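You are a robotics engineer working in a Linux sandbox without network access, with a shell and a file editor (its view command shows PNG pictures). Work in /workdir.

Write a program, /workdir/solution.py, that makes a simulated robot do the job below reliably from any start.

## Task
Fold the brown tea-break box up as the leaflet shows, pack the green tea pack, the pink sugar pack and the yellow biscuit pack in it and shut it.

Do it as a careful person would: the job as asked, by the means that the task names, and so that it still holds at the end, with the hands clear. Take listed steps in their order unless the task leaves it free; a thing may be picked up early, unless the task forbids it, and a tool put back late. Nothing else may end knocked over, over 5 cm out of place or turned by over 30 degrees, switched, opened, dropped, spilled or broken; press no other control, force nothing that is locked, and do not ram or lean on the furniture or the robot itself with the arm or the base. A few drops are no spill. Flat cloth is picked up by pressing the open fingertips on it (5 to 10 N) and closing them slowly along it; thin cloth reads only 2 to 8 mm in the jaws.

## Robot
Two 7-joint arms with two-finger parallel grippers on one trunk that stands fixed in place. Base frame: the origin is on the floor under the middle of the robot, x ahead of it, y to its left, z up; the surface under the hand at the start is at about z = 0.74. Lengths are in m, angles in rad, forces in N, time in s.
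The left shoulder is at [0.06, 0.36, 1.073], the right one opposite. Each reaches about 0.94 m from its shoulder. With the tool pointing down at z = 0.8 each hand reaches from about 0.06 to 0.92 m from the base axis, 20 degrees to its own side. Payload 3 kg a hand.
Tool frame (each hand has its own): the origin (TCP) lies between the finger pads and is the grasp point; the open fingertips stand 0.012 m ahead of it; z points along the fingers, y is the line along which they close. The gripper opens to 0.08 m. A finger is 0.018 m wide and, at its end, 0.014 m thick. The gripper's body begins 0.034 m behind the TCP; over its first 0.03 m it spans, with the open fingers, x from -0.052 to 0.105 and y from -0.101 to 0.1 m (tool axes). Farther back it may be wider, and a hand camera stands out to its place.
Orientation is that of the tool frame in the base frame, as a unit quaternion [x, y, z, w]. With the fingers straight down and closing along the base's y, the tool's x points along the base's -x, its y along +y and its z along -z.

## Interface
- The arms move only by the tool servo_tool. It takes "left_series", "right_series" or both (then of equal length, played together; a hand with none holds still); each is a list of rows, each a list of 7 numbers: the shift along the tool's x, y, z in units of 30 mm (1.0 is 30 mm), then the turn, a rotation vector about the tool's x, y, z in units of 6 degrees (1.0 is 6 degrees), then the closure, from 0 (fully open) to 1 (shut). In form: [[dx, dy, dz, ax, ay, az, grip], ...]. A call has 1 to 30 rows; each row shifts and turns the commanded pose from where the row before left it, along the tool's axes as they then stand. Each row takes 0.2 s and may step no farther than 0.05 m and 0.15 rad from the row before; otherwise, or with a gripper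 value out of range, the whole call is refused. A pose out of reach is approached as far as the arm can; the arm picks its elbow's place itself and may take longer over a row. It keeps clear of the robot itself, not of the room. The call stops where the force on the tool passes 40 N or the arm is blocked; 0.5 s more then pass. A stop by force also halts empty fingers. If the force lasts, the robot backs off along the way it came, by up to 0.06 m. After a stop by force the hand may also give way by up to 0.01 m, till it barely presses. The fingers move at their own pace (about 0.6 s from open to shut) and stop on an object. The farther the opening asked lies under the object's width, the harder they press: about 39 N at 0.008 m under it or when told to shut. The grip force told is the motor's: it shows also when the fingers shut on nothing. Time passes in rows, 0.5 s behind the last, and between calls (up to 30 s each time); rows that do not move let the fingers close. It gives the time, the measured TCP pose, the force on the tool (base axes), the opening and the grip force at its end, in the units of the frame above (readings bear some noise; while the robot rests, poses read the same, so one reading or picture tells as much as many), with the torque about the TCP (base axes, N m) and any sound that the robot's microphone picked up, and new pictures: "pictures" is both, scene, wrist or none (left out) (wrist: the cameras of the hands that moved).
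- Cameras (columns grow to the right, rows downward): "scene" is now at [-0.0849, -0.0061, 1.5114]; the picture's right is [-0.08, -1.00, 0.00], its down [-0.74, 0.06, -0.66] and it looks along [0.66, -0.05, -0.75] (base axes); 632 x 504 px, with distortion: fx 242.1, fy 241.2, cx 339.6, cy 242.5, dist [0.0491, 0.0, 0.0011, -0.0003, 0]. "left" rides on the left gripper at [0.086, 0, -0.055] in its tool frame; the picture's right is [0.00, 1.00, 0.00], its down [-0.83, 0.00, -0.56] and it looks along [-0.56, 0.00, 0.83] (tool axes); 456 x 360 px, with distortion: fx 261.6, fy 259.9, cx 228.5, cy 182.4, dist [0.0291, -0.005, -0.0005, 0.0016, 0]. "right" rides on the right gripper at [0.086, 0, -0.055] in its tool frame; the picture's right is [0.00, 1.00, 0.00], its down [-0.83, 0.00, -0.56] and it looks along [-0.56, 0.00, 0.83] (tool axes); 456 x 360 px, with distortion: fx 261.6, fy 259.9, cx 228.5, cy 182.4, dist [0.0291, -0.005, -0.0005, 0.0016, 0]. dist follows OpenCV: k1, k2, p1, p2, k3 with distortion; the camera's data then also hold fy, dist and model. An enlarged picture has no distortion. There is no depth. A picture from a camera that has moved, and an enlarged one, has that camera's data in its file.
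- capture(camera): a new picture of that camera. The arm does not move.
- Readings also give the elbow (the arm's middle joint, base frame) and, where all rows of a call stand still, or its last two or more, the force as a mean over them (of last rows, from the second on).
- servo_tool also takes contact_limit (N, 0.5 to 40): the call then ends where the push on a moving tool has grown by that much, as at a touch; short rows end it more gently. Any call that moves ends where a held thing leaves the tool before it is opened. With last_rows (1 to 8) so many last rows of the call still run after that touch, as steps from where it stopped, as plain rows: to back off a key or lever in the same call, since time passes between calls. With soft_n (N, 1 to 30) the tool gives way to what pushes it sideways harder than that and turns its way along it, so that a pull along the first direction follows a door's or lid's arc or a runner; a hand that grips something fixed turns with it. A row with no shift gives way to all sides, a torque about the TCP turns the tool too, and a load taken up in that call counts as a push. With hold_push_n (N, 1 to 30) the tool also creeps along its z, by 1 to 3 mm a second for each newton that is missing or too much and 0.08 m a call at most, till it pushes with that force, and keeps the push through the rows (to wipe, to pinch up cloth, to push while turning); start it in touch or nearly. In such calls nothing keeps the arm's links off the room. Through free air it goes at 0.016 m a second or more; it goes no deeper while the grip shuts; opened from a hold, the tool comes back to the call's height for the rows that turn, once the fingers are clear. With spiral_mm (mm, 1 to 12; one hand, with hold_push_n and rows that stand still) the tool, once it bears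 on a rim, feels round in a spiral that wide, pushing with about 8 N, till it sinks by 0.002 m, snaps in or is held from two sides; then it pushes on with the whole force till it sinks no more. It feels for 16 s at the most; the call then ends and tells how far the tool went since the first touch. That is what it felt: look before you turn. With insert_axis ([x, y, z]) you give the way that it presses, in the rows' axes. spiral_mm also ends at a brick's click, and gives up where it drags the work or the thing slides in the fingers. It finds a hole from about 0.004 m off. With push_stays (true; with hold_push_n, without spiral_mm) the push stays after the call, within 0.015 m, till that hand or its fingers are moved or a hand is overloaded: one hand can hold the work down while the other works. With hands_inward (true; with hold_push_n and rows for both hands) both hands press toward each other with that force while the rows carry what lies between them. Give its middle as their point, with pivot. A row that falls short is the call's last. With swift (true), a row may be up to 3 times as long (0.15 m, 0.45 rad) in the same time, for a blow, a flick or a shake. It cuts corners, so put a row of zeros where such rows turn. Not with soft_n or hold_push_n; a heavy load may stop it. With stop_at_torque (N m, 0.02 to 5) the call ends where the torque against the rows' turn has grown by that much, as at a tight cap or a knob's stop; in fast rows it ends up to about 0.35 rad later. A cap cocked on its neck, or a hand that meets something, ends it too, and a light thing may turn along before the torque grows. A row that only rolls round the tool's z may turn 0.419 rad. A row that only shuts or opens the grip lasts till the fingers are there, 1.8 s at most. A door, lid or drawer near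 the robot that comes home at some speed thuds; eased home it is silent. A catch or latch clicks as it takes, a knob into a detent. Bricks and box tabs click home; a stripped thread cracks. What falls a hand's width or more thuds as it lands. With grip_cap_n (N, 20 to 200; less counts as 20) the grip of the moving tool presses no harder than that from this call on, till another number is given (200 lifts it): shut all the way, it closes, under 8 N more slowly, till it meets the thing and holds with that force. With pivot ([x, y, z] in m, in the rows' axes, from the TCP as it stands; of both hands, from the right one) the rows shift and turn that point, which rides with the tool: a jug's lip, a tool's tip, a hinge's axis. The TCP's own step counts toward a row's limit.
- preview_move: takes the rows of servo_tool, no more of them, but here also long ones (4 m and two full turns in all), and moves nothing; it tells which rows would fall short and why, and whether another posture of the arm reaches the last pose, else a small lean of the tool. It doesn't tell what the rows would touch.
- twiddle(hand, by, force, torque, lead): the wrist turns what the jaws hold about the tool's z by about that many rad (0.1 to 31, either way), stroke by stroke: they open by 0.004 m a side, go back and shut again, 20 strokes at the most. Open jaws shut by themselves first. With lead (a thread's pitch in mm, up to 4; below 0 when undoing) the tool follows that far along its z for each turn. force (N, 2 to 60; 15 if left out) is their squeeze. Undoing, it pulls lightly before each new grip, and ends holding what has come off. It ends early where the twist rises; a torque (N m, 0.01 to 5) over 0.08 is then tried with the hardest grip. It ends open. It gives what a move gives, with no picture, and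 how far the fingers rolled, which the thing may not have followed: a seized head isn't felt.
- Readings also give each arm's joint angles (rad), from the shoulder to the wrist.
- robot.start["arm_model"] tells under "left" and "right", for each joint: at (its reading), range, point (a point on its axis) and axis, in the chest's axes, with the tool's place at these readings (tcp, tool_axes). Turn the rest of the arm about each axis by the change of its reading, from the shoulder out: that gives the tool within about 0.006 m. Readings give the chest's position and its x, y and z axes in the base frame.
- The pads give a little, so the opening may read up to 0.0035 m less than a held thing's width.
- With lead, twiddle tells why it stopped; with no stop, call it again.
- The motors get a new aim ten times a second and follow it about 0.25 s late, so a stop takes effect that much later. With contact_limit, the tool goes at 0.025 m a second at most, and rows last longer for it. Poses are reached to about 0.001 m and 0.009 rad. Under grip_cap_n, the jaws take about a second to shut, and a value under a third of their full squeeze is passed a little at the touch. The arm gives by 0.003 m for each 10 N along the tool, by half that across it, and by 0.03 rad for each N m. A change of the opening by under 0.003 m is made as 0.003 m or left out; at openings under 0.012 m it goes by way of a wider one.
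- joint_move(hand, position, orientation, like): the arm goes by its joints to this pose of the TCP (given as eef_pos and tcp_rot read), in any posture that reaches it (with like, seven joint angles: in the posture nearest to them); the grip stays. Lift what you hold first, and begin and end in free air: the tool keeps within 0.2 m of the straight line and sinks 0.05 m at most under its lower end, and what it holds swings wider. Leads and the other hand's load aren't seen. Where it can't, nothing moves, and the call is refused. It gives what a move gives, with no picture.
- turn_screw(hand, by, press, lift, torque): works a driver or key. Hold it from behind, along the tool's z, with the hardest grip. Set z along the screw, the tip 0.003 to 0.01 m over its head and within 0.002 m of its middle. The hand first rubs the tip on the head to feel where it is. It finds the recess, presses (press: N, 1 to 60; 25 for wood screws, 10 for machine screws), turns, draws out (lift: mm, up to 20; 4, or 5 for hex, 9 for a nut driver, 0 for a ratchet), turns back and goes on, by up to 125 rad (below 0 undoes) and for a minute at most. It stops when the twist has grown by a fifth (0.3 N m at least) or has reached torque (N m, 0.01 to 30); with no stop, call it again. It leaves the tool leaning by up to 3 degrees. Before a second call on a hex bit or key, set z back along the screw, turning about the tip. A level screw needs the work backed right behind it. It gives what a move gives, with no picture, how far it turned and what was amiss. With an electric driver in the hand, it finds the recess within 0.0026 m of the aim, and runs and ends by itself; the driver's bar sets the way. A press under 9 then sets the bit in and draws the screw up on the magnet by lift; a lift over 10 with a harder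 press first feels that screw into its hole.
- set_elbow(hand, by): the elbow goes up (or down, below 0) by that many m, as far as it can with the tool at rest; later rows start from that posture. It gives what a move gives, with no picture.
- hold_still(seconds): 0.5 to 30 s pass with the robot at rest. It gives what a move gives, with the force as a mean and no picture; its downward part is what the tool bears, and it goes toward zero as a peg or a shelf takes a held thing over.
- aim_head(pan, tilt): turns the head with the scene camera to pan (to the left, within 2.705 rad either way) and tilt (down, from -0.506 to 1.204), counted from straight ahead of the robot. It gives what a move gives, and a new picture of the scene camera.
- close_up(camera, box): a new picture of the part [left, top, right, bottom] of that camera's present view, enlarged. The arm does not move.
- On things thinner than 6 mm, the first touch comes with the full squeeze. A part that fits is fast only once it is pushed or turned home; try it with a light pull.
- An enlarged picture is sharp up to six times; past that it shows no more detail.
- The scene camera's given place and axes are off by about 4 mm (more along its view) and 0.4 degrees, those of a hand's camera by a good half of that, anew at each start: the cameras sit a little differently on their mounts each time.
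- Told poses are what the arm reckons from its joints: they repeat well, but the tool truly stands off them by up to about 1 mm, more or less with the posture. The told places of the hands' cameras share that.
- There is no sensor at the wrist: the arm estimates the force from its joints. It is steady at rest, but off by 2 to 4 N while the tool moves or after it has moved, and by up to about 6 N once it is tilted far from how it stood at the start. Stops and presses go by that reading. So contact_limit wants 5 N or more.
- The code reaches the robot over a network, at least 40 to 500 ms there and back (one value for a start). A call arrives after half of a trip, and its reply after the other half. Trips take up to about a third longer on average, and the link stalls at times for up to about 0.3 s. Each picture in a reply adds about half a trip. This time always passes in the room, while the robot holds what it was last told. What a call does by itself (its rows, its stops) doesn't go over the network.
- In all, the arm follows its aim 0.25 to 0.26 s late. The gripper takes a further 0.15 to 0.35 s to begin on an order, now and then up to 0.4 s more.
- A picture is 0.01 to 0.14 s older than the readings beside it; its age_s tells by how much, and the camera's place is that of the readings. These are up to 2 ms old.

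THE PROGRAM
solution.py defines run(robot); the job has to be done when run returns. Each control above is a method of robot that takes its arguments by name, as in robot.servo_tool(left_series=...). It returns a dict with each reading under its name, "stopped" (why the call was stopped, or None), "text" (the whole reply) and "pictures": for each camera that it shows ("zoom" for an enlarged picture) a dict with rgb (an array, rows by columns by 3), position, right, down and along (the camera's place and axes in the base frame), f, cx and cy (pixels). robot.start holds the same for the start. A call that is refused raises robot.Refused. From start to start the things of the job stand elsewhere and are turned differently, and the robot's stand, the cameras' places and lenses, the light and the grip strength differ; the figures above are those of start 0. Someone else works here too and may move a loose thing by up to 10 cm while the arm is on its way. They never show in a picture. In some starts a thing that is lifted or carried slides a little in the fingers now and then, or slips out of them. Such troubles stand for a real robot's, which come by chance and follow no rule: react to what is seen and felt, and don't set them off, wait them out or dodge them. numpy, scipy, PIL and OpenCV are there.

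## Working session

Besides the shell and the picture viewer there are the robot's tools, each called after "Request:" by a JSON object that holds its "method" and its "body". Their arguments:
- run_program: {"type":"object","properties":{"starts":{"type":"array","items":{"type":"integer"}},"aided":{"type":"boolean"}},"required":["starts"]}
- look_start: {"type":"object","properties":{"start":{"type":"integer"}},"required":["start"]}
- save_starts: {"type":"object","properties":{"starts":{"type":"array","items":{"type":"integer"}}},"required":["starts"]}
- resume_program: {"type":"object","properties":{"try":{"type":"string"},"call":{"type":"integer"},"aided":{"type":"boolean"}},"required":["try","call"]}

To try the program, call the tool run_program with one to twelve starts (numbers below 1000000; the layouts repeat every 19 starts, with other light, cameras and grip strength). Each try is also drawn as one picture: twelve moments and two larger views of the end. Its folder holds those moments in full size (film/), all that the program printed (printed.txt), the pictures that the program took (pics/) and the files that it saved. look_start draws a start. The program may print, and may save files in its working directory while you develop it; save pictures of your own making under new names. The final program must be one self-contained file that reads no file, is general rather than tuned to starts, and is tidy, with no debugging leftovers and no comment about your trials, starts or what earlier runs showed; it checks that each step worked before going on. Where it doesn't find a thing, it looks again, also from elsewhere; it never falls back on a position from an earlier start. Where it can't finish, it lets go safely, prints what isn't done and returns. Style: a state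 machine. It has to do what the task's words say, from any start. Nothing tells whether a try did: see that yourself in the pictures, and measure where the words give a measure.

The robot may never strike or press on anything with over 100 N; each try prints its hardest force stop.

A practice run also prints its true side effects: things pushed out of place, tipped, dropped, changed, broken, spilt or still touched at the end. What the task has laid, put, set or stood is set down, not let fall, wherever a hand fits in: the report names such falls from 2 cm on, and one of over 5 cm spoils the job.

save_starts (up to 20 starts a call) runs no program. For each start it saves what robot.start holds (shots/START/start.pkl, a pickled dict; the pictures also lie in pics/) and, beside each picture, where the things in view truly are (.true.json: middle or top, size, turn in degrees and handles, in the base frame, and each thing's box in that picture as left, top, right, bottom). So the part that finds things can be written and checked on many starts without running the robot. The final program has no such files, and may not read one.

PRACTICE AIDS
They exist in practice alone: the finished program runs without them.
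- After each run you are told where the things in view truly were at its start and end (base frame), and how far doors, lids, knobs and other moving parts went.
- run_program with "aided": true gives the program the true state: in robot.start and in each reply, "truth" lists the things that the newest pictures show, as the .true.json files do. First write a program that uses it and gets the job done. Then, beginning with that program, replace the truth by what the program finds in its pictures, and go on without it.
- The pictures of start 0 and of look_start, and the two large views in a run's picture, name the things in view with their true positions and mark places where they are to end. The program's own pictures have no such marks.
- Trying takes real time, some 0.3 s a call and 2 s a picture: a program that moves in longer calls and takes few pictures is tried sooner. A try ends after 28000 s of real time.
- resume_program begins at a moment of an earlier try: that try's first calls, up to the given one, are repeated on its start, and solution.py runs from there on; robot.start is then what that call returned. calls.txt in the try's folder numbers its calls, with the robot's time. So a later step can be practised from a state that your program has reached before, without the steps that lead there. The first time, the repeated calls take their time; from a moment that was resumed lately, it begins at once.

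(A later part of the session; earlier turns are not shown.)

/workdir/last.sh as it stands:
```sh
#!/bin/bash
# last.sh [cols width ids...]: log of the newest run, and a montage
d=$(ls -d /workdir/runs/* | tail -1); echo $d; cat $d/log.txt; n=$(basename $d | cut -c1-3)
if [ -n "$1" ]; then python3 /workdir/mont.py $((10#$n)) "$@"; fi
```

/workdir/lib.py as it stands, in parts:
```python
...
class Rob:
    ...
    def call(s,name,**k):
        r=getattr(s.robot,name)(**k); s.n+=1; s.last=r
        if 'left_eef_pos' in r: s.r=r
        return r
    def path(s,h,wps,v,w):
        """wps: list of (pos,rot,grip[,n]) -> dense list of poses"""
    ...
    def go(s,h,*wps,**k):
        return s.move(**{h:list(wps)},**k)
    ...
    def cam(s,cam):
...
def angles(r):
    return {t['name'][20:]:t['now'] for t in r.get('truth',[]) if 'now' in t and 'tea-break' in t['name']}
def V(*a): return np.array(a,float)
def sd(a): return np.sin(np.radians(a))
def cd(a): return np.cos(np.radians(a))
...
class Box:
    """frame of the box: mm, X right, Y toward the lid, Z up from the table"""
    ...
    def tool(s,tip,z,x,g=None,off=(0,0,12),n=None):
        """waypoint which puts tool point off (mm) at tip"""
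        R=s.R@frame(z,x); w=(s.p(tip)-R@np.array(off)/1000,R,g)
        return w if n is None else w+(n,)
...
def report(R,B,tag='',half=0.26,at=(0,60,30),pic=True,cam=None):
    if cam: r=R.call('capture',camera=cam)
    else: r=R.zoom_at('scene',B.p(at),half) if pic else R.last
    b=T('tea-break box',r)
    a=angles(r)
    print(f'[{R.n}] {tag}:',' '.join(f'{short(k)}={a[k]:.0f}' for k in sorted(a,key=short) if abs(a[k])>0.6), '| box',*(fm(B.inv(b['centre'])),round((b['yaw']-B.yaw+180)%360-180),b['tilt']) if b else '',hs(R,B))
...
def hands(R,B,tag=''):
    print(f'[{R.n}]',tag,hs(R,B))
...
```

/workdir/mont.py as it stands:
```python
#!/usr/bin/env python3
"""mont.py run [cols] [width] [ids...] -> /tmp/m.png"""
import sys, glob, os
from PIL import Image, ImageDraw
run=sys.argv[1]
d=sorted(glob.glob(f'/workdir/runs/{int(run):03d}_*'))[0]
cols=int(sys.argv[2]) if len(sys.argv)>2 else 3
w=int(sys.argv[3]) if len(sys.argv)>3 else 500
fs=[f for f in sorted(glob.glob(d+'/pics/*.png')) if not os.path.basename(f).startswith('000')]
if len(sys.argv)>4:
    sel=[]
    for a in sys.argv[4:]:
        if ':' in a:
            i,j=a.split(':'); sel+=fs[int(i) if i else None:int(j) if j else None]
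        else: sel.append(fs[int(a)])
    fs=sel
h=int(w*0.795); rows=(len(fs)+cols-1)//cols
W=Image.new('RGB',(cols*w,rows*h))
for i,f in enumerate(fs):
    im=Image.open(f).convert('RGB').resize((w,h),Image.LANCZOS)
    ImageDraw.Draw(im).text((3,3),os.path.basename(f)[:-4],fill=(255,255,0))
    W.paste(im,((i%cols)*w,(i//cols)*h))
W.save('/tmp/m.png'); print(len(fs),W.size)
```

Request:
{"method": "run_program", "body": {"starts": [1], "aided": true}}

```text
start 1: the program ran to its end; ended at 35 s after 28 calls; force stops 3, the hardest at 40 N; side effects: tea mailer is still touched; picture: runs/012_start1/film.png
truly, at the start (base frame, m): brown tea-break box middle [0.456, 0.022, 0.741], turned -88.0 degrees; green tea pack middle [0.764, 0.262, 0.749], turned 165.0 degrees; brown tea-break box inside top [0.46, 0.022, 0.743], turned -88.0 degrees; pink sugar pack middle [0.527, -0.311, 0.748], turned -104.0 degrees; yellow biscuit pack middle [0.62, -0.225, 0.749], turned 92.0 degrees; brown tea-break box right lid wing middle [0.639, -0.088, 0.741], turned to 0.0 degrees (shut 90.0, open 0.0); brown tea-break box right inner wall middle [0.462, -0.182, 0.741], turned to 0.0 degrees (shut 90.0, open 0.0); brown tea-break box right back ear middle [0.549, -0.102, 0.741], turned to 0.0 degrees (shut 90.0, open 0.0); brown tea-break box left back ear middle [0.541, 0.15, 0.741], turned to 0.0 degrees (shut 90.0, open 0.0); brown tea-break box right wall top middle [0.461, -0.148, 0.741], turned to 0.0 degrees (shut 90.0, open 0.0); brown tea-break box left lid wing middle [0.633, 0.142, 0.741], turned to 0.0 degrees (shut 90.0, open 0.0); brown tea-break box left outer wall middle [0.452, 0.157, 0.741], turned to -0.0 degrees (shut 90.0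, open 0.0); brown tea-break box left wall top middle [0.451, 0.191, 0.741], turned to 0.0 degrees (shut 90.0, open 0.0); brown tea-break box back wall middle [0.547, 0.024, 0.741], turned to -0.0 degrees (shut 90.0, open 0.0); brown tea-break box right outer wall middle [0.46, -0.113, 0.741], turned to -0.0 degrees (shut 90.0, open 0.0); brown tea-break box left inner wall middle [0.45, 0.226, 0.741], turned to 0.0 degrees (shut 90.0, open 0.0)
truly, at the end (base frame, m): brown tea-break box middle [0.442, 0.017, 0.741], turned -87.0 degrees; green tea pack middle [0.764, 0.262, 0.749], turned 165.0 degrees; brown tea-break box inside top [0.446, 0.017, 0.743], turned -87.0 degrees; pink sugar pack middle [0.527, -0.311, 0.748], turned -104.0 degrees; yellow biscuit pack middle [0.62, -0.225, 0.749], turned 92.0 degrees; brown tea-break box front wall middle [0.352, 0.012, 0.741], turned to -0.0 degrees (shut 90.0, open 0.0); brown tea-break box back wall middle [0.533, 0.021, 0.741], turned to 0.0 degrees (shut 90.0, open 0.0); brown tea-break box left outer wall middle [0.435, 0.152, 0.742], turned to 0.1 degrees (shut 90.0, open 0.0); brown tea-break box right front ear middle [0.36, -0.114, 0.742], turned to 0.0 degrees (shut 90.0, open 0.0); brown tea-break box left back ear middle [0.525, 0.147, 0.742], turned to 0.1 degrees (shut 90.0, open 0.0); brown tea-break box left wall top middle [0.434, 0.187, 0.742], turned to -0.0 degrees (shut 90.0, open 0.0); brown tea-break box left front ear middle [0.347, 0.138, 0.742], turned to 0.0 degrees (shut 90.0, open 0.0); brown tea-break box right outer wall middle [0.449, -0.118, 0.742], turned to 0.0 degrees (shut 90.0, open 0.0); brown tea-break box lid middle [0.621, 0.026, 0.742], turned to -0.0 degrees (shut 90.0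, open 0.0); brown tea-break box left inner wall middle [0.432, 0.221, 0.742], turned to -0.0 degrees (shut 90.0, open 0.0); brown tea-break box right back ear middle [0.538, -0.105, 0.742], turned to 0.1 degrees (shut 90.0, open 0.0)
truly, parts that move: brown tea-break box right lid wing turns from 90 (shut) to 0 (open) degrees: 0 at the start, 0 to 0.1 on the way, 0.1 at the end; brown tea-break box right inner wall turns from 90 (shut) to 0 (open) degrees: 0 at the start, 0 to 0 on the way, 0 at the end; brown tea-break box right back ear turns from 90 (shut) to 0 (open) degrees: 0 at the start, 0 to 0.1 on the way, 0.1 at the end; brown tea-break box left back ear turns from 90 (shut) to 0 (open) degrees: 0 at the start, 0 to 0.1 on the way, 0.1 at the end; brown tea-break box right wall top turns from 90 (shut) to 0 (open) degrees: 0 at the start, 0 to 0 on the way, 0 at the end; brown tea-break box left lid wing turns from 90 (shut) to 0 (open) degrees: 0 at the start, 0 to 0.1 on the way, 0.1 at the end; brown tea-break box left outer wall turns from 90 (shut) to 0 (open) degrees: -0 at the start, -0 to 0.1 on the way, 0.1 at the end; brown tea-break box left wall top turns from 90 (shut) to 0 (open) degrees: 0 at the start, 0 to 0 on the way, -0 at the end
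```

```bash
cd /workdir; ./last.sh
```

```text
/workdir/runs/012_start1
[5] open25 -15:  | box (1,-6,1) 0 0 | l(0.7,48.6,3.0) F(-1,5,14) g79.2 | r(200.0,-50.3,249.7) F(1,-1,1)
  STOPPED: stopped in row 1 (left hand): the force on the tool passed its limit at 40 N (the readings are from after the stop); the commanded pose is now the mea
[8] open25 fast back:  | box (1,-6,2) 0 0 | l(-0.2,59.3,29.4) F(-1,-1,-1) g79.9 | r(200.2,-50.2,249.6) F(-1,-2,1)
[12] closed20 -15:  | box (2,-14,1) 0 0 | l(0.5,49.5,3.3) F(-2,4,11) | r(200.2,-50.4,249.7) F(-1,-2,0)
  STOPPED: stopped in row 1 (left hand): the force on the tool passed its limit at 40 N (the readings are from after the stop); the commanded pose is now the mea
[15] closed20 fast back:  | box (3,-10,1) 0 0 | l(0.1,60.2,29.6) F(-1,-1,-0) | r(200.3,-50.2,249.6) F(0,-1,-0)
[19] tilt25 -15:  | box (3,-17,2) 0 0 | l(7.1,49.4,6.8) F(-1,3,17) | r(200.2,-50.4,249.7) F(1,-0,-0)
  STOPPED: stopped in row 1 (left hand): the force on the tool passed its limit at 40 N (the readings are from after the stop); the commanded pose is now the mea
[22] tilt25 fast back:  | box (5,-16,1) 0 0 | l(7.3,59.7,31.8) F(0,-2,-2) | r(200.2,-50.3,249.6) F(0,-0,0)
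[24]  | l(-31.5,25.8,5.2) F(-3,-6,17) | r(36.5,-142.1,2.4) F(-0,-0,1)
[25] preload | l(-31.5,26.8,5.2) F(-2,-2,16) | r(36.7,-132.9,1.8) F(1,-5,2)
[26] 20 | l(-31.4,27.0,5.3) F(-1,-2,15) | r(36.0,-128.1,21.7) F(-0,-2,-0)
[28] 50:  | box (0,2,1) 1 0 | l(-31.4,27.0,5.2) F(-1,-2,15) | r(36.7,-110.2,44.8) F(1,-2,-0)
```

```bash
cd /workdir; cat > solution.py <<'EOF'
import sys; sys.path.insert(0,'/workdir')
from lib import *
def run(robot):
    R=Rob(robot); R.cam('scene')
    B=Box(0.440,0.017,-88)
    def E(y,zz): return B.tool((45,y,zz),V(-sd(20),0,-cd(20)),V(1,0,0),1,off=(8,-14,11))
    def F(a,r=52): return E(-59-r*cd(a)-1.5*sd(a), 1.5+r*sd(a)-1.5*cd(a))
    R.go('right',E(-114,0),v=0.02); hands(R,B,'preload')
    R.go('right',F(10,54),F(20,53),v=0.03); hands(R,B,'20')
    R.go('right',F(30,52),F(40,51),F(50,50),v=0.03)
    def rep(tag): report(R,B,tag,cam='right')
    rep('50')
    if angles(R.last).get('front wall',0)<20: return
    for a in (70,90,115,135):
        R.go('right',*[F(b,48) for b in range(55,a+1,5)],v=0.05)
        rep(f'{a}')
        R.go('right',*[F(b,48) for b in range(a,max(a-60,20),-10)],v=0.1)
        rep(f'released')
    R.call('hold_still',seconds=15)
    rep('later')
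EOF
```

```text
(no output)
```

Request:
{"method": "resume_program", "body": {"try": "012_start1", "call": 24, "aided": true}}

```text
start 1: the program ran to its end; ended at 34 s after 4 calls; force stops 4, the hardest at 40 N; side effects: tea mailer is still touched; picture: runs/013_start1/film.png
truly, at the start (base frame, m): brown tea-break box middle [0.456, 0.022, 0.741], turned -88.0 degrees; green tea pack middle [0.764, 0.262, 0.749], turned 165.0 degrees; brown tea-break box inside top [0.46, 0.022, 0.743], turned -88.0 degrees; pink sugar pack middle [0.527, -0.311, 0.748], turned -104.0 degrees; yellow biscuit pack middle [0.62, -0.225, 0.749], turned 92.0 degrees; brown tea-break box right lid wing middle [0.639, -0.088, 0.741], turned to 0.0 degrees (shut 90.0, open 0.0); brown tea-break box right inner wall middle [0.462, -0.182, 0.741], turned to 0.0 degrees (shut 90.0, open 0.0); brown tea-break box right back ear middle [0.549, -0.102, 0.741], turned to 0.0 degrees (shut 90.0, open 0.0); brown tea-break box left back ear middle [0.541, 0.15, 0.741], turned to 0.0 degrees (shut 90.0, open 0.0); brown tea-break box right wall top middle [0.461, -0.148, 0.741], turned to 0.0 degrees (shut 90.0, open 0.0); brown tea-break box left lid wing middle [0.633, 0.142, 0.741], turned to 0.0 degrees (shut 90.0, open 0.0); brown tea-break box left outer wall middle [0.452, 0.157, 0.741], turned to -0.0 degrees (shut 90.0, open 0.0); brown tea-break box left wall top middle [0.451, 0.191, 0.741], turned to 0.0 degrees (shut 90.0, open 0.0); brown tea-break box back wall middle [0.547, 0.024, 0.741], turned to -0.0 degrees (shut 90.0, open 0.0); brown tea-break box right outer wall middle [0.46, -0.113, 0.741], turned to -0.0 degrees (shut 90.0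, open 0.0); brown tea-break box left inner wall middle [0.45, 0.226, 0.741], turned to 0.0 degrees (shut 90.0, open 0.0)
truly, at the end (base frame, m): brown tea-break box middle [0.452, 0.019, 0.741], turned -85.0 degrees; green tea pack middle [0.764, 0.262, 0.749], turned 165.0 degrees; brown tea-break box inside top [0.456, 0.019, 0.743], turned -85.0 degrees; pink sugar pack middle [0.527, -0.311, 0.748], turned -104.0 degrees; yellow biscuit pack middle [0.62, -0.225, 0.749], turned 92.0 degrees; brown tea-break box front wall middle [0.363, 0.01, 0.749], turned to 13.0 degrees (shut 90.0, open 0.0); brown tea-break box back wall middle [0.542, 0.027, 0.741], turned to 0.0 degrees (shut 90.0, open 0.0); brown tea-break box left outer wall middle [0.439, 0.153, 0.742], turned to 0.0 degrees (shut 90.0, open 0.0); brown tea-break box right front ear middle [0.376, -0.115, 0.748], turned to 0.0 degrees (shut 90.0, open 0.0); brown tea-break box left back ear middle [0.529, 0.152, 0.742], turned to 0.2 degrees (shut 90.0, open 0.0); brown tea-break box left wall top middle [0.436, 0.188, 0.742], turned to -0.0 degrees (shut 90.0, open 0.0); brown tea-break box left front ear middle [0.352, 0.136, 0.748], turned to 0.0 degrees (shut 90.0, open 0.0); brown tea-break box lid middle [0.631, 0.035, 0.742], turned to 0.1 degrees (shut 90.0, open 0.0); brown tea-break box right outer wall middle [0.464, -0.116, 0.742], turned to 0.0 degrees (shut 90.0, open 0.0); brown tea-break box left inner wall middle [0.433, 0.222, 0.742], turned to -0.0 degrees (shut 90.0, open 0.0); brown tea-break box right back ear middle [0.552, -0.099, 0.742], turned to 0.1 degrees (shut 90.0, open 0.0)
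truly, parts that move: brown tea-break box right lid wing turns from 90 (shut) to 0 (open) degrees: 0 at the start, 0 to 0.1 on the way, 0.1 at the end; brown tea-break box right inner wall turns from 90 (shut) to 0 (open) degrees: 0 at the start, 0 to 0 on the way, 0 at the end; brown tea-break box right back ear turns from 90 (shut) to 0 (open) degrees: 0 at the start, 0 to 0.1 on the way, 0.1 at the end; brown tea-break box left back ear turns from 90 (shut) to 0 (open) degrees: 0 at the start, 0 to 0.2 on the way, 0.2 at the end; brown tea-break box right wall top turns from 90 (shut) to 0 (open) degrees: 0 at the start, 0 to 0 on the way, 0 at the end; brown tea-break box left lid wing turns from 90 (shut) to 0 (open) degrees: 0 at the start, 0 to 0.1 on the way, 0.1 at the end; brown tea-break box left outer wall turns from 90 (shut) to 0 (open) degrees: -0 at the start, -0 to 0.1 on the way, 0 at the end; brown tea-break box left wall top turns from 90 (shut) to 0 (open) degrees: 0 at the start, 0 to 0 on the way, -0 at the end
```

```bash
cd /workdir; ./last.sh
```

```text
/workdir/runs/013_start1
[1] preload | l(-31.8,27.8,5.5) F(-2,-1,14) | r(38.0,-130.8,1.4) F(2,-7,2)
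[2] 20 | l(-31.9,29.0,5.5) F(-3,3,14) | r(38.8,-126.4,17.5) F(5,-9,-2)
  STOPPED: stopped in row 6 (left hand): the force on the tool passed its limit at 40 N (the readings are from after the stop); the commanded pose is now the mea
[4] 50: F=13 | box (-2,12,1) 3 0 | l(-32.7,30.2,6.3) F(-1,-3,3) | r(38.6,-112.6,38.0) F(-0,-1,1)
```

```bash
cd /workdir; ls; cat lib.py; cat solution.py; cat last.sh
```

```text
__pycache__
cams.pkl
last.sh
lib.py
model.py
mont.py
pics
runs
shots
solution.py
start0
viz.py
import numpy as np, time, pickle, cv2
from scipy.spatial.transform import Rotation as Rot, Slerp
from PIL import Image
np.set_printoptions(precision=1, suppress=True, linewidth=200)
HANDS=('left','right')
def unit(v):
    v=np.asarray(v,float); return v/np.linalg.norm(v)
def frame(z, x):
    """tool rotation with fingers along z and camera side (tool x) toward x"""
    z=unit(z); x=np.asarray(x,float); x=unit(x-z*(x@z))
    return np.column_stack([x,np.cross(z,x),z])
def rot(axis,deg):
    return Rot.from_rotvec(unit(axis)*np.radians(deg)).as_matrix()
DOWN=frame([0,0,-1],[-1,0,0])
def T(name, r):
    for t in r.get('truth', []):
        if t['name'].endswith(name): return t
class Rob:
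    def __init__(s, robot):
        s.robot=robot; s.r=robot.start; s.last=robot.start
        s.grip={h: float(np.clip(1-s.r[h+'_finger_gap']/0.08,0,1)) for h in HANDS}
        for h in HANDS:
            if s.r[h+'_grip_force']>5: s.grip[h]=1.0
        s.n=0; s.cmd={}
        s.sync()
    def sync(s,*hands):
        for h in hands or HANDS: s.cmd[h]=(s.pos(h),s.rot(h))
    def press(s,h,n,rows=6,**k):
        r=s.call('servo_tool',**{h+'_series':[[0,0,0,0,0,0,s.grip[h]]]*rows},hold_push_n=n,push_stays=True,**k); s.sync(h); return r
    def pos(s,h): return np.array(s.r[h+'_eef_pos'],float)
    def rot(s,h): return Rot.from_quat(s.r[h+'_tcp_rot']).as_matrix()
    def force(s,h): return np.array(s.r[h+'_wrist_force'],float)
    def call(s,name,**k):
        r=getattr(s.robot,name)(**k); s.n+=1; s.last=r
        if 'left_eef_pos' in r: s.r=r
        return r
    def path(s,h,wps,v,w):
        """wps: list of (pos,rot,grip[,n]) -> dense list of poses"""
        (p,R),g=s.cmd[h],s.grip[h]; out=[]
        for wp in wps:
            p1,R1,g1=wp[:3]
            p1=p if p1 is None else np.asarray(p1,float); R1=R if R1 is None else R1; g1=g if g1 is None else g1
            rv=Rot.from_matrix(R.T@R1).as_rotvec()
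            n=max(1,int(np.ceil(np.linalg.norm(p1-p)/(v*0.2)-1e-6)),int(np.ceil(np.linalg.norm(rv)/(w*0.2)-1e-6)))
            if len(wp)>3: n=max(n,wp[3])
            for i in range(1,n+1):
                out.append((p+(p1-p)*i/n, R@Rot.from_rotvec(rv*i/n).as_matrix(), g1))
            p,R,g=p1,R1,g1
        return out
    def play(s,paths,**k):
        n=max(len(p) for p in paths.values())
        paths={h:p+[p[-1]]*(n-len(p)) for h,p in paths.items()}
        pics=k.pop('pictures',None)
        nc=int(np.ceil(n/29)); per=int(np.ceil(n/nc))
        for i in range(0,n,per):
            args={}
            for h,pa in paths.items():
                p,R=s.cmd[h]; rows=[]
                for p1,R1,g in pa[i:i+per]:
                    d=R.T@(p1-p); rv=Rot.from_matrix(R.T@R1).as_rotvec()
                    d*=min(1,0.0495/max(1e-9,np.linalg.norm(d))); rv*=min(1,0.148/max(1e-9,np.linalg.norm(rv)))
                    rows.append([*map(float,d/0.03),*map(float,rv/np.radians(6)),float(g)])
                    p=p+R@d; R=R@Rot.from_rotvec(rv).as_matrix(); s.grip[h]=g
                args[h+'_series']=rows; s.cmd[h]=(p,R)
            if pics and i+per>=n: args['pictures']=pics
            r=s.call('servo_tool',**args,**k)
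            for h in paths:
                e=np.linalg.norm(s.pos(h)-s.cmd[h][0]); a=Rot.from_matrix(s.rot(h).T@s.cmd[h][1]).magnitude()
                extra=[(kk,r[kk]) for kk in r if 'short' in kk or 'reach' in kk or 'note' in kk or 'limit' in kk]
                if (e>0.013 or a>0.1) and not r['stopped']:
                    print(f'  OFF {h} {e*1000:.0f}mm {np.degrees(a):.0f}deg', np.round(r[h+'_joint angles'],2).tolist(), r['text'].split('head pan')[-1][20:], [kk for kk in r if kk not in s.robot.start]); s.sync(h)
                elif extra: print('  ',extra)
            if r['stopped']:
                print('  STOPPED:',r['stopped'][:150]); s.sync(*paths); break
        snd=[ (kk,r[kk]) for kk in r if 'sound' in kk or 'hear' in kk]
        if snd: print('  ',snd)
        return r
    def move(s,left=None,right=None,v=0.2,w=0.65,**k):
        paths={h:s.path(h,wp,v,w) for h,wp in (('left',left),('right',right)) if wp}
        return s.play(paths,**k)
    def go(s,h,*wps,**k):
        return s.move(**{h:list(wps)},**k)
    def zoom_at(s,cam,P,half,pic=None):
        """close-up of camera on world point P covering +-half metres"""
        c=s.cam(cam); d=np.asarray(P)-c['position']; z=d@c['along']
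        x,y=d@c['right']/z,d@c['down']/z; k=1+c['dist'][0]*(x*x+y*y)
        u,v=c['cx']+c['f']*x*k,c['cy']+c['fy']*y*k
        H,W=c['rgb'].shape[:2]; hw=min(c['f']*half/z,W/2-1); hh=hw*H/W
        u=np.clip(u,hw,W-hw); v=np.clip(v,hh,H-hh)
        r=s.call('close_up',camera=cam,box=[int(u-hw),int(v-hh),int(u+hw),int(v+hh)])
        return r
    def cam(s,cam):
        if not hasattr(s,'pics'):
            s.pics={}
            try: s.pics=pickle.load(open('/workdir/cams.pkl','rb'))
            except Exception: pass
        if cam in s.robot.start.get('pictures',{}) and s.robot.start['t']==0 and not getattr(s,'saved',0):
            s.pics=dict(s.robot.start['pictures']); s.saved=1
            try: pickle.dump(s.pics,open('/workdir/cams.pkl','wb'))
            except Exception as e: print('cannot save',e)
        c=dict(s.pics[cam])
        if cam!='scene':
            R=s.rot(cam); c['position']=s.pos(cam)+R@np.array([0.086,0,-0.055])
            c['right']=R@np.array([0,1.,0]); c['down']=R@np.array([-0.8265,0,-0.563]); c['along']=R@np.array([-0.563,0,0.8265])
        return c
def angles(r):
    return {t['name'][20:]:t['now'] for t in r.get('truth',[]) if 'now' in t and 'tea-break' in t['name']}
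def V(*a): return np.array(a,float)
def sd(a): return np.sin(np.radians(a))
def cd(a): return np.cos(np.radians(a))
TABLE=0.74
class Box:
    """frame of the box: mm, X right, Y toward the lid, Z up from the table"""
    def __init__(s,x,y,yaw):
        s.o=V(x,y,TABLE); s.yaw=yaw; s.R=rot([0,0,1],yaw)
    def p(s,*a):
        return s.o+s.R@(np.array(a,float).reshape(3)/1000)
    def inv(s,P): return s.R.T@(np.asarray(P)-s.o)*1000
    def tool(s,tip,z,x,g=None,off=(0,0,12),n=None):
        """waypoint which puts tool point off (mm) at tip"""
        R=s.R@frame(z,x); w=(s.p(tip)-R@np.array(off)/1000,R,g)
        return w if n is None else w+(n,)
def truebox(r):
    b=T('tea-break box',r)
    if b is None: return None
    return Box(b['centre'][0],b['centre'][1],b['yaw'])
SH={'left':'l','right':'r','front':'F','back':'B','ear':'e','outer':'O','inner':'I','wall':'','top':'T','lid':'L','wing':'w','tuck':'Tuck','flap':''}
def short(n): return ''.join(SH.get(w,w) for w in n.split())
def report(R,B,tag='',half=0.26,at=(0,60,30),pic=True,cam=None):
    if cam: r=R.call('capture',camera=cam)
    else: r=R.zoom_at('scene',B.p(at),half) if pic else R.last
    b=T('tea-break box',r)
    a=angles(r)
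    print(f'[{R.n}] {tag}:',' '.join(f'{short(k)}={a[k]:.0f}' for k in sorted(a,key=short) if abs(a[k])>0.6), '| box',*(fm(B.inv(b['centre'])),round((b['yaw']-B.yaw+180)%360-180),b['tilt']) if b else '',hs(R,B))
def fm(v,k=0): return '('+','.join(f'{x:.{k}f}' for x in v)+')'
def hs(R,B):
    return ' '.join(f"| {h[0]}{fm(B.inv(R.pos(h)+R.rot(h)[:,2]*0.012),1)} F{fm(B.R.T@R.force(h))}"+(f" g{R.r[h+'_finger_gap']*1000:.1f}" if R.r[h+'_finger_gap']>0.0003 else '') for h in HANDS)
def hands(R,B,tag=''):
    print(f'[{R.n}]',tag,hs(R,B))
import builtins
_log=open('log.txt','w') if __import__('os').path.exists('.link') else None
def print(*a,**k):
    if _log: builtins.print(*a,**k,file=_log,flush=True)
    else: builtins.print(*a,**k)
import sys; sys.path.insert(0,'/workdir')
from lib import *
def run(robot):
    R=Rob(robot); R.cam('scene')
    B=Box(0.440,0.017,-88)
    def E(y,zz): return B.tool((45,y,zz),V(-sd(20),0,-cd(20)),V(1,0,0),1,off=(8,-14,11))
    def F(a,r=52): return E(-59-r*cd(a)-1.5*sd(a), 1.5+r*sd(a)-1.5*cd(a))
    R.go('right',E(-114,0),v=0.02); hands(R,B,'preload')
    R.go('right',F(10,54),F(20,53),v=0.03); hands(R,B,'20')
    R.go('right',F(30,52),F(40,51),F(50,50),v=0.03)
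    def rep(tag): report(R,B,tag,cam='right')
    rep('50')
    if angles(R.last).get('front wall',0)<20: return
    for a in (70,90,115,135):
        R.go('right',*[F(b,48) for b in range(55,a+1,5)],v=0.05)
        rep(f'{a}')
        R.go('right',*[F(b,48) for b in range(a,max(a-60,20),-10)],v=0.1)
        rep(f'released')
    R.call('hold_still',seconds=15)
    rep('later')
#!/bin/bash
# last.sh [cols width ids...]: log of the newest run, and a montage
d=$(ls -d /workdir/runs/* | tail -1); echo $d; cat $d/log.txt; n=$(basename $d | cut -c1-3)
if [ -n "$1" ]; then python3 /workdir/mont.py $((10#$n)) "$@"; fi
```

```bash
cd /workdir; cat model.py; cat viz.py; ls runs shots shots/1 shots/1/pics
```

```text
"""kinematics + rough clearance model (development only)"""
import numpy as np, pickle
from scipy.spatial.transform import Rotation as Rot
from lib import V, rot, frame, unit, sd, cd, Box, DOWN
_st=pickle.load(open('/workdir/shots/0/start.pkl','rb')); AM=_st['arm_model']; CH=np.array([0,0,1.073])
def rodr(a,t):
    K=np.array([[0,-a[2],a[1]],[a[2],0,-a[0]],[-a[1],a[0],0]]); return np.eye(3)+np.sin(t)*K+(1-np.cos(t))*K@K
class Arm:
    def __init__(s,h):
        m=AM[h]; s.h=h; s.q0=np.array(m['at']); s.lim=np.array(m['range']); s.P=np.array(m['point'])+CH; s.A=np.array([unit(a) for a in m['axis']])
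        s.tcp=np.array(m['tcp'])+CH; s.R0=Rot.from_matrix(np.array(m['tool_axes']).T).as_matrix()
    def fk(s,q):
        R=np.eye(3); t=np.zeros(3); P=[];A=[]
        for i in range(7):
            P.append(R@s.P[i]+t); A.append(R@s.A[i])
            Ri=rodr(s.A[i],q[i]-s.q0[i]); t=t+R@(s.P[i]-Ri@s.P[i]); R=R@Ri
        return R@s.tcp+t, R@s.R0, np.array(P), np.array(A)
    def ik(s,p,R,q,it=60,null=0.05):
        q=q.copy(); mid=s.lim.mean(1); half=(s.lim[:,1]-s.lim[:,0])/2
        for k in range(it):
            p0,R0,P,A=s.fk(q); e=np.r_[p-p0,0.3*Rot.from_matrix(R@R0.T).as_rotvec()]
            J=np.vstack([np.cross(A,p0-P).T,0.3*A.T]); err=np.linalg.norm(e)
            if err<2e-4 and k>3: break
            Ji=J.T@np.linalg.inv(J@J.T+1e-4*np.eye(6))
            u=(q-mid)/half; g=-null*(u**7*4+0.3*(q-s.q0)/half)
            dq=Ji@e+(np.eye(7)-Ji@J)@g*(k<it-8); dq*=min(1,0.3/max(1e-9,abs(dq).max()))
            q=np.clip(q+dq,s.lim[:,0]+0.02,s.lim[:,1]-0.02)
        return q,err
    def margin(s,q): return np.minimum(q-s.lim[:,0],s.lim[:,1]-q)
    def spheres(s,q):
        p,R,P,A=s.fk(q); out=[]
        def cap(a,b,r,n): out.extend([(*(a+(b-a)*t),r) for t in np.linspace(0,1,n)])
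        z=R[:,2]
        cap(p-z*0.135,p-z*0.235,0.047,4)
        cap(P[5]-A[5]*0.03,P[5]+A[5]*0.03,0.055,3); cap(P[5],p-z*0.207,0.05,3)
        sg=SIDE[s.h]
        cap(P[5]+A[5]*0.06*sg,P[5]+A[5]*0.085*sg,0.045,2)
        cap(P[5]+A[5]*0.085*sg,P[5]+A[5]*0.06*sg-A[4]*FORE[s.h]*0.16,0.035,5)
        cap(P[5]-A[4]*FORE[s.h]*0.19,P[5]-A[4]*FORE[s.h]*0.36,0.06,4)
        cap(P[3]-A[3]*0.05,P[3]+A[3]*0.05,0.065,3); cap(P[1],P[2],0.065,6)
        return np.array(out)
ARMS={h:Arm(h) for h in ('left','right')}
FORE={h:np.sign(a.A[4]@(a.P[5]-a.P[3])) for h,a in ARMS.items()}
SIDE={'left':-1,'right':-1}
def _box(x0,x1,y0,y1,z0,z1,st=5):
    ax=[np.linspace(a,b,max(2,int(abs(b-a)/st)+1)) for a,b in ((x0,x1),(y0,y1),(z0,z1))]
    G=np.stack(np.meshgrid(*ax,indexing='ij'),-1); m=np.ones(G.shape[:3],bool); m[1:-1,1:-1,1:-1]=False
    return G[m]
def _body():
    b=_box(-1,1,-101,101,-34,-104,6); b=np.vstack([b,_box(-1,1,-101,101,-34,-36,6)*[0.5,1,1]])
    b[:,0]*=np.interp(-b[:,2],[34,104],[17,32])
    c=_box(-12,12,-13,13,-14,14); c=c@rot([0,1,0],-34).T+[93,0,-62]
    st=np.vstack([_box(-5,5,-5,5,-5,5,10)+V(25,0,-85)+(V(85,0,-62)-V(25,0,-85))*t for t in np.linspace(0,1,10)])
    return {'body':b,'cw':_box(-52,-30,-12,12,-36,-85),'cam':np.vstack([c,st])}
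BODY=_body()
def hand_parts(gap):
    t=_box(-9,9,0,14,-7,12,3); f=_box(-10.5,10.5,0,1,-7,-34,3)
    f[:,1]=np.where(f[:,1]>0.5,np.interp(-f[:,2],[7,28],[14,26]),np.interp(-f[:,2],[7,28],[8,18]))
    def two(a): a=a+[0,gap/2,0]; return np.vstack([a,a*[1,-1,1]])
    return dict(BODY,tip=two(t),flare=two(f))
# ---- box panels: name -> (parent, hinge point, axis, polygon)
def _mir(p): return [(-x,y) for x,y in p]
EAR=[(100,61),(150,61),(153,65),(153,103),(130,117),(100,118.5)]
WING=[(92,124),(103,127),(115,135),(130,151),(145.5,171),(145.5,208),(92,227)]
PAN={'base':(None,None,None,[(-103.3,-59),(103.3,-59),(103.3,59),(-103.3,59)]),
 'F':('base',(0,-59),(-1,0),[(-100,-59),(-100,-120.5),(100,-120.5),(100,-59)]),
 'B':('base',(0,59),(1,0),[(-100,59),(100,59),(100,120.5),(-100,120.5)]),
 'L':('B',(0,122),(1,0),[(-92,122),(92,122),(92,236.5),(-92,236.5)]),
 'Tuck':('L',(0,236.5),(1,0),[(-88,236.5),(88,236.5),(88,275),(75,292.6),(-75,292.6),(-88,275)])}
for k,sg in (('r',1),('l',-1)):
    m=(lambda p:p) if sg>0 else _mir
    PAN[k+'O']=('base',(sg*103.3,0),(0,-sg),m([(103.3,-59.5),(166.3,-59.5),(166.3,59.5),(103.3,59.5)]))
    PAN[k+'T']=(k+'O',(sg*166.3,0),(0,-sg),m([(166.3,-55.5),(173.1,-55.5),(173.1,55.5),(166.3,55.5)]))
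    PAN[k+'I']=(k+'T',(sg*173.1,0),(0,-sg),m([(173.1,-55.5),(232.5,-52.5),(232.5,52.5),(173.1,55.5)]))
    PAN[k+'Be']=('B',(sg*100,0),(0,-sg),m(EAR)); PAN[k+'Fe']=('F',(sg*100,0),(0,-sg),m([(x,-y) for x,y in EAR]))
    PAN[k+'Lw']=('L',(sg*92,0),(0,-sg),m(WING))
def panel_frames(ang):
    Fr={}
    for n,(par,pt,ax,poly) in PAN.items():
        if par is None: Fr[n]=(np.eye(3),np.zeros(3)); continue
        R,t=Fr[par]; Ri=rot([*ax,0],ang.get(n,0)); P=V(*pt,1.5); Fr[n]=(R@Ri,t+R@(P-Ri@P))
    return Fr
def poly_dist(Q,poly):
    poly=np.array(poly,float); a=poly; b=np.roll(poly,-1,0); e=b-a
    d=Q[:,None,:2]-a; t=np.clip((d*e).sum(-1)/(e*e).sum(-1),0,1); dist=np.linalg.norm(d-t[...,None]*e,axis=-1).min(1)
    cr=e[:,0]*d[...,1]-e[:,1]*d[...,0]; inside=(cr>=0).all(1)|(cr<=0).all(1)
    return np.hypot(np.where(inside,0,dist),Q[:,2]-1.5)-1.5
class World:
    def __init__(s,B,q=None):
        s.B=B; s.q=q or {h:a.q0.copy() for h,a in ARMS.items()}; s.gap={'left':0,'right':0}; s.err={}
    def set(s,h,wp,steps=6):
        a=ARMS[h]; p0,R0,_,_=a.fk(s.q[h]); rv=Rot.from_matrix(R0.T@wp[1]).as_rotvec()
        n=max(1,int(np.linalg.norm(rv)/0.25),int(np.linalg.norm(wp[0]-p0)/0.06))
        for i in range(1,n+1):
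            s.q[h],s.err[h]=a.ik(p0+(wp[0]-p0)*i/n,R0@Rot.from_rotvec(rv*i/n).as_matrix(),s.q[h],it=25)
        if wp[2] is not None: s.gap[h]=80*(1-wp[2])
    def cloud(s,h):
        p,R,_,_=ARMS[h].fk(s.q[h]); out={}
        for k,P in hand_parts(s.gap[h]).items(): out[k]=np.c_[((p+P@R.T/1000)-s.B.o)@s.B.R*1000,np.zeros(len(P))]
        S=ARMS[h].spheres(s.q[h]); out['arm']=np.c_[(S[:,:3]-s.B.o)@s.B.R*1000,S[:,3]*1000]
        return out
    def check(s,ang,hands=('left','right'),lim=12):
        from scipy.spatial import cKDTree
        Fr=panel_frames(ang); C={h:s.cloud(h) for h in hands}; res={}
        for h in hands:
            for k,P in C[h].items():
                if k!='tip': res[f'{h[0]}.{k}-table']=(P[:,2]-P[:,3]).min()
                for n,(R,t) in Fr.items(): res[f'{h[0]}.{k}-{n}']=(poly_dist((P[:,:3]-t)@R,PAN[n][3])-P[:,3]).min()
        out={k:v for k,v in res.items() if v<(lim if '.tip' not in k else 3)}
        if len(hands)==2:
            best=(1e9,'')
            for k,P in C['left'].items():
                for j,Q in C['right'].items():
                    if k=='arm' or j=='arm': d=(np.linalg.norm(P[:,None,:3]-Q[None,:,:3],axis=-1)-P[:,None,3]-Q[None,:,3]).min()
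                    else: d=cKDTree(P[:,:3]).query(Q[:,:3])[0].min()
                    best=min(best,(d,f'LR.{k}-{j}'))
            out[best[1]]=best[0]
        for h in hands:
            m=ARMS[h].margin(s.q[h]); 
            if m.min()<0.25: out[f'{h[0]}.j{m.argmin()+1}']=np.degrees(m.min())
            if s.err.get(h,0)>1e-3: out[f'{h[0]}.IKERR']=s.err[h]*1000
        return out
    def draw(s,ang,hands=('left','right'),sc=1.0,size=420):
        import cv2
        Fr=panel_frames(ang); ims=[]
        for ex,ey,c in (((1,0,0),(0,1,0),(0,40,0)),((1,0,0),(0,0,1),(0,0,150)),((0,1,0),(0,0,1),(0,40,150))):
            im=np.full((size,size,3),255,np.uint8); M=np.array([ex,np.negative(ey)],float)*sc*size/520
            f=lambda P:((P-c)@M.T+size/2).round().astype(np.int32)
            for h in hands:
                col=(220,60,60) if h=='right' else (60,60,220)
                for k,P in s.cloud(h).items():
                    for (u,v),r in zip(f(P[:,:3]),P[:,3]): cv2.circle(im,(int(u),int(v)),int(r*sc*size/520),col if k!='arm' else tuple(int(160+x/3) for x in col),1 if r else -1)
            for n,(R,t) in Fr.items():
                P=np.c_[np.array(PAN[n][3]),np.full(len(PAN[n][3]),1.5)]@R.T+t; cv2.polylines(im,[f(P)],True,(120,70,0),1,cv2.LINE_AA)
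            ims.append(im)
        return np.hstack(ims)
def show(d): return ' '.join(f'{k}={v:.0f}' for k,v in d.items())
import json, numpy as np, cv2
from PIL import Image
def load(f):
    c=json.load(open(f.replace('.png','.json')))
    c={k:(np.array(v) if isinstance(v,list) else v) for k,v in c.items()}
    c['rgb']=np.array(Image.open(f).convert('RGB')); return c
def project(c,P):
    d=np.asarray(P,float)-c['position']; z=d@c['along']
    x,y=d@c['right']/z,d@c['down']/z
    if 'dist' in c:
        k1,k2,p1,p2,k3=c['dist']; r2=x*x+y*y; k=1+k1*r2+k2*r2**2+k3*r2**3
        x,y=x*k+2*p1*x*y+p2*(r2+2*x*x), y*k+p1*(r2+2*y*y)+2*p2*x*y
    uv=np.stack([c['cx']+c['f']*x,c['cy']+c.get('fy',c['f'])*y],-1)
    uv[z<=0]=-1
    return uv
def plane(c,o,ex,ey,xr,yr,res):
    xs=np.arange(xr[0],xr[1],res); ys=np.arange(yr[1],yr[0],-res)
    P=np.asarray(o)+xs[None,:,None]*np.asarray(ex)+ys[:,None,None]*np.asarray(ey)
    uv=project(c,P).astype(np.float32)
    return cv2.remap(c['rgb'],uv[...,0],uv[...,1],cv2.INTER_LINEAR)
def grid(im,xr,yr,res,step):
    im=im.copy(); ov=im.copy()
    for x in np.arange(np.ceil(xr[0]/step),xr[1]/step)*step:
        u=int(round((x-xr[0])/res)); cv2.line(ov,(u,0),(u,im.shape[0]),(0,255,255),1); cv2.putText(im,f'{x*1000:.0f}',(u+2,12),0,0.4,(255,255,0),1)
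    for y in np.arange(np.ceil(yr[0]/step),yr[1]/step)*step:
        v=int(round((yr[1]-y)/res)); cv2.line(ov,(0,v),(im.shape[1],v),(0,255,255),1); cv2.putText(im,f'{y*1000:.0f}',(2,v-2),0,0.4,(255,255,0),1)
    return cv2.addWeighted(im,0.75,ov,0.25,0)
runs:
002_start0
003_start1
004_start1
005_start1
006_start1
007_start1
008_start1
009_start1
010_start1
011_start1
012_start1
013_start1

shots:
0
1
10
11
12
13
14
15
16
17
18
2
3
4
5
6
7
8
9

shots/1:
pics
start.pkl

shots/1/pics:
000_left.json
000_left.png
000_left.true.json
000_right.json
000_right.png
000_right.true.json
000_scene.json
000_scene.png
000_scene.true.json
```

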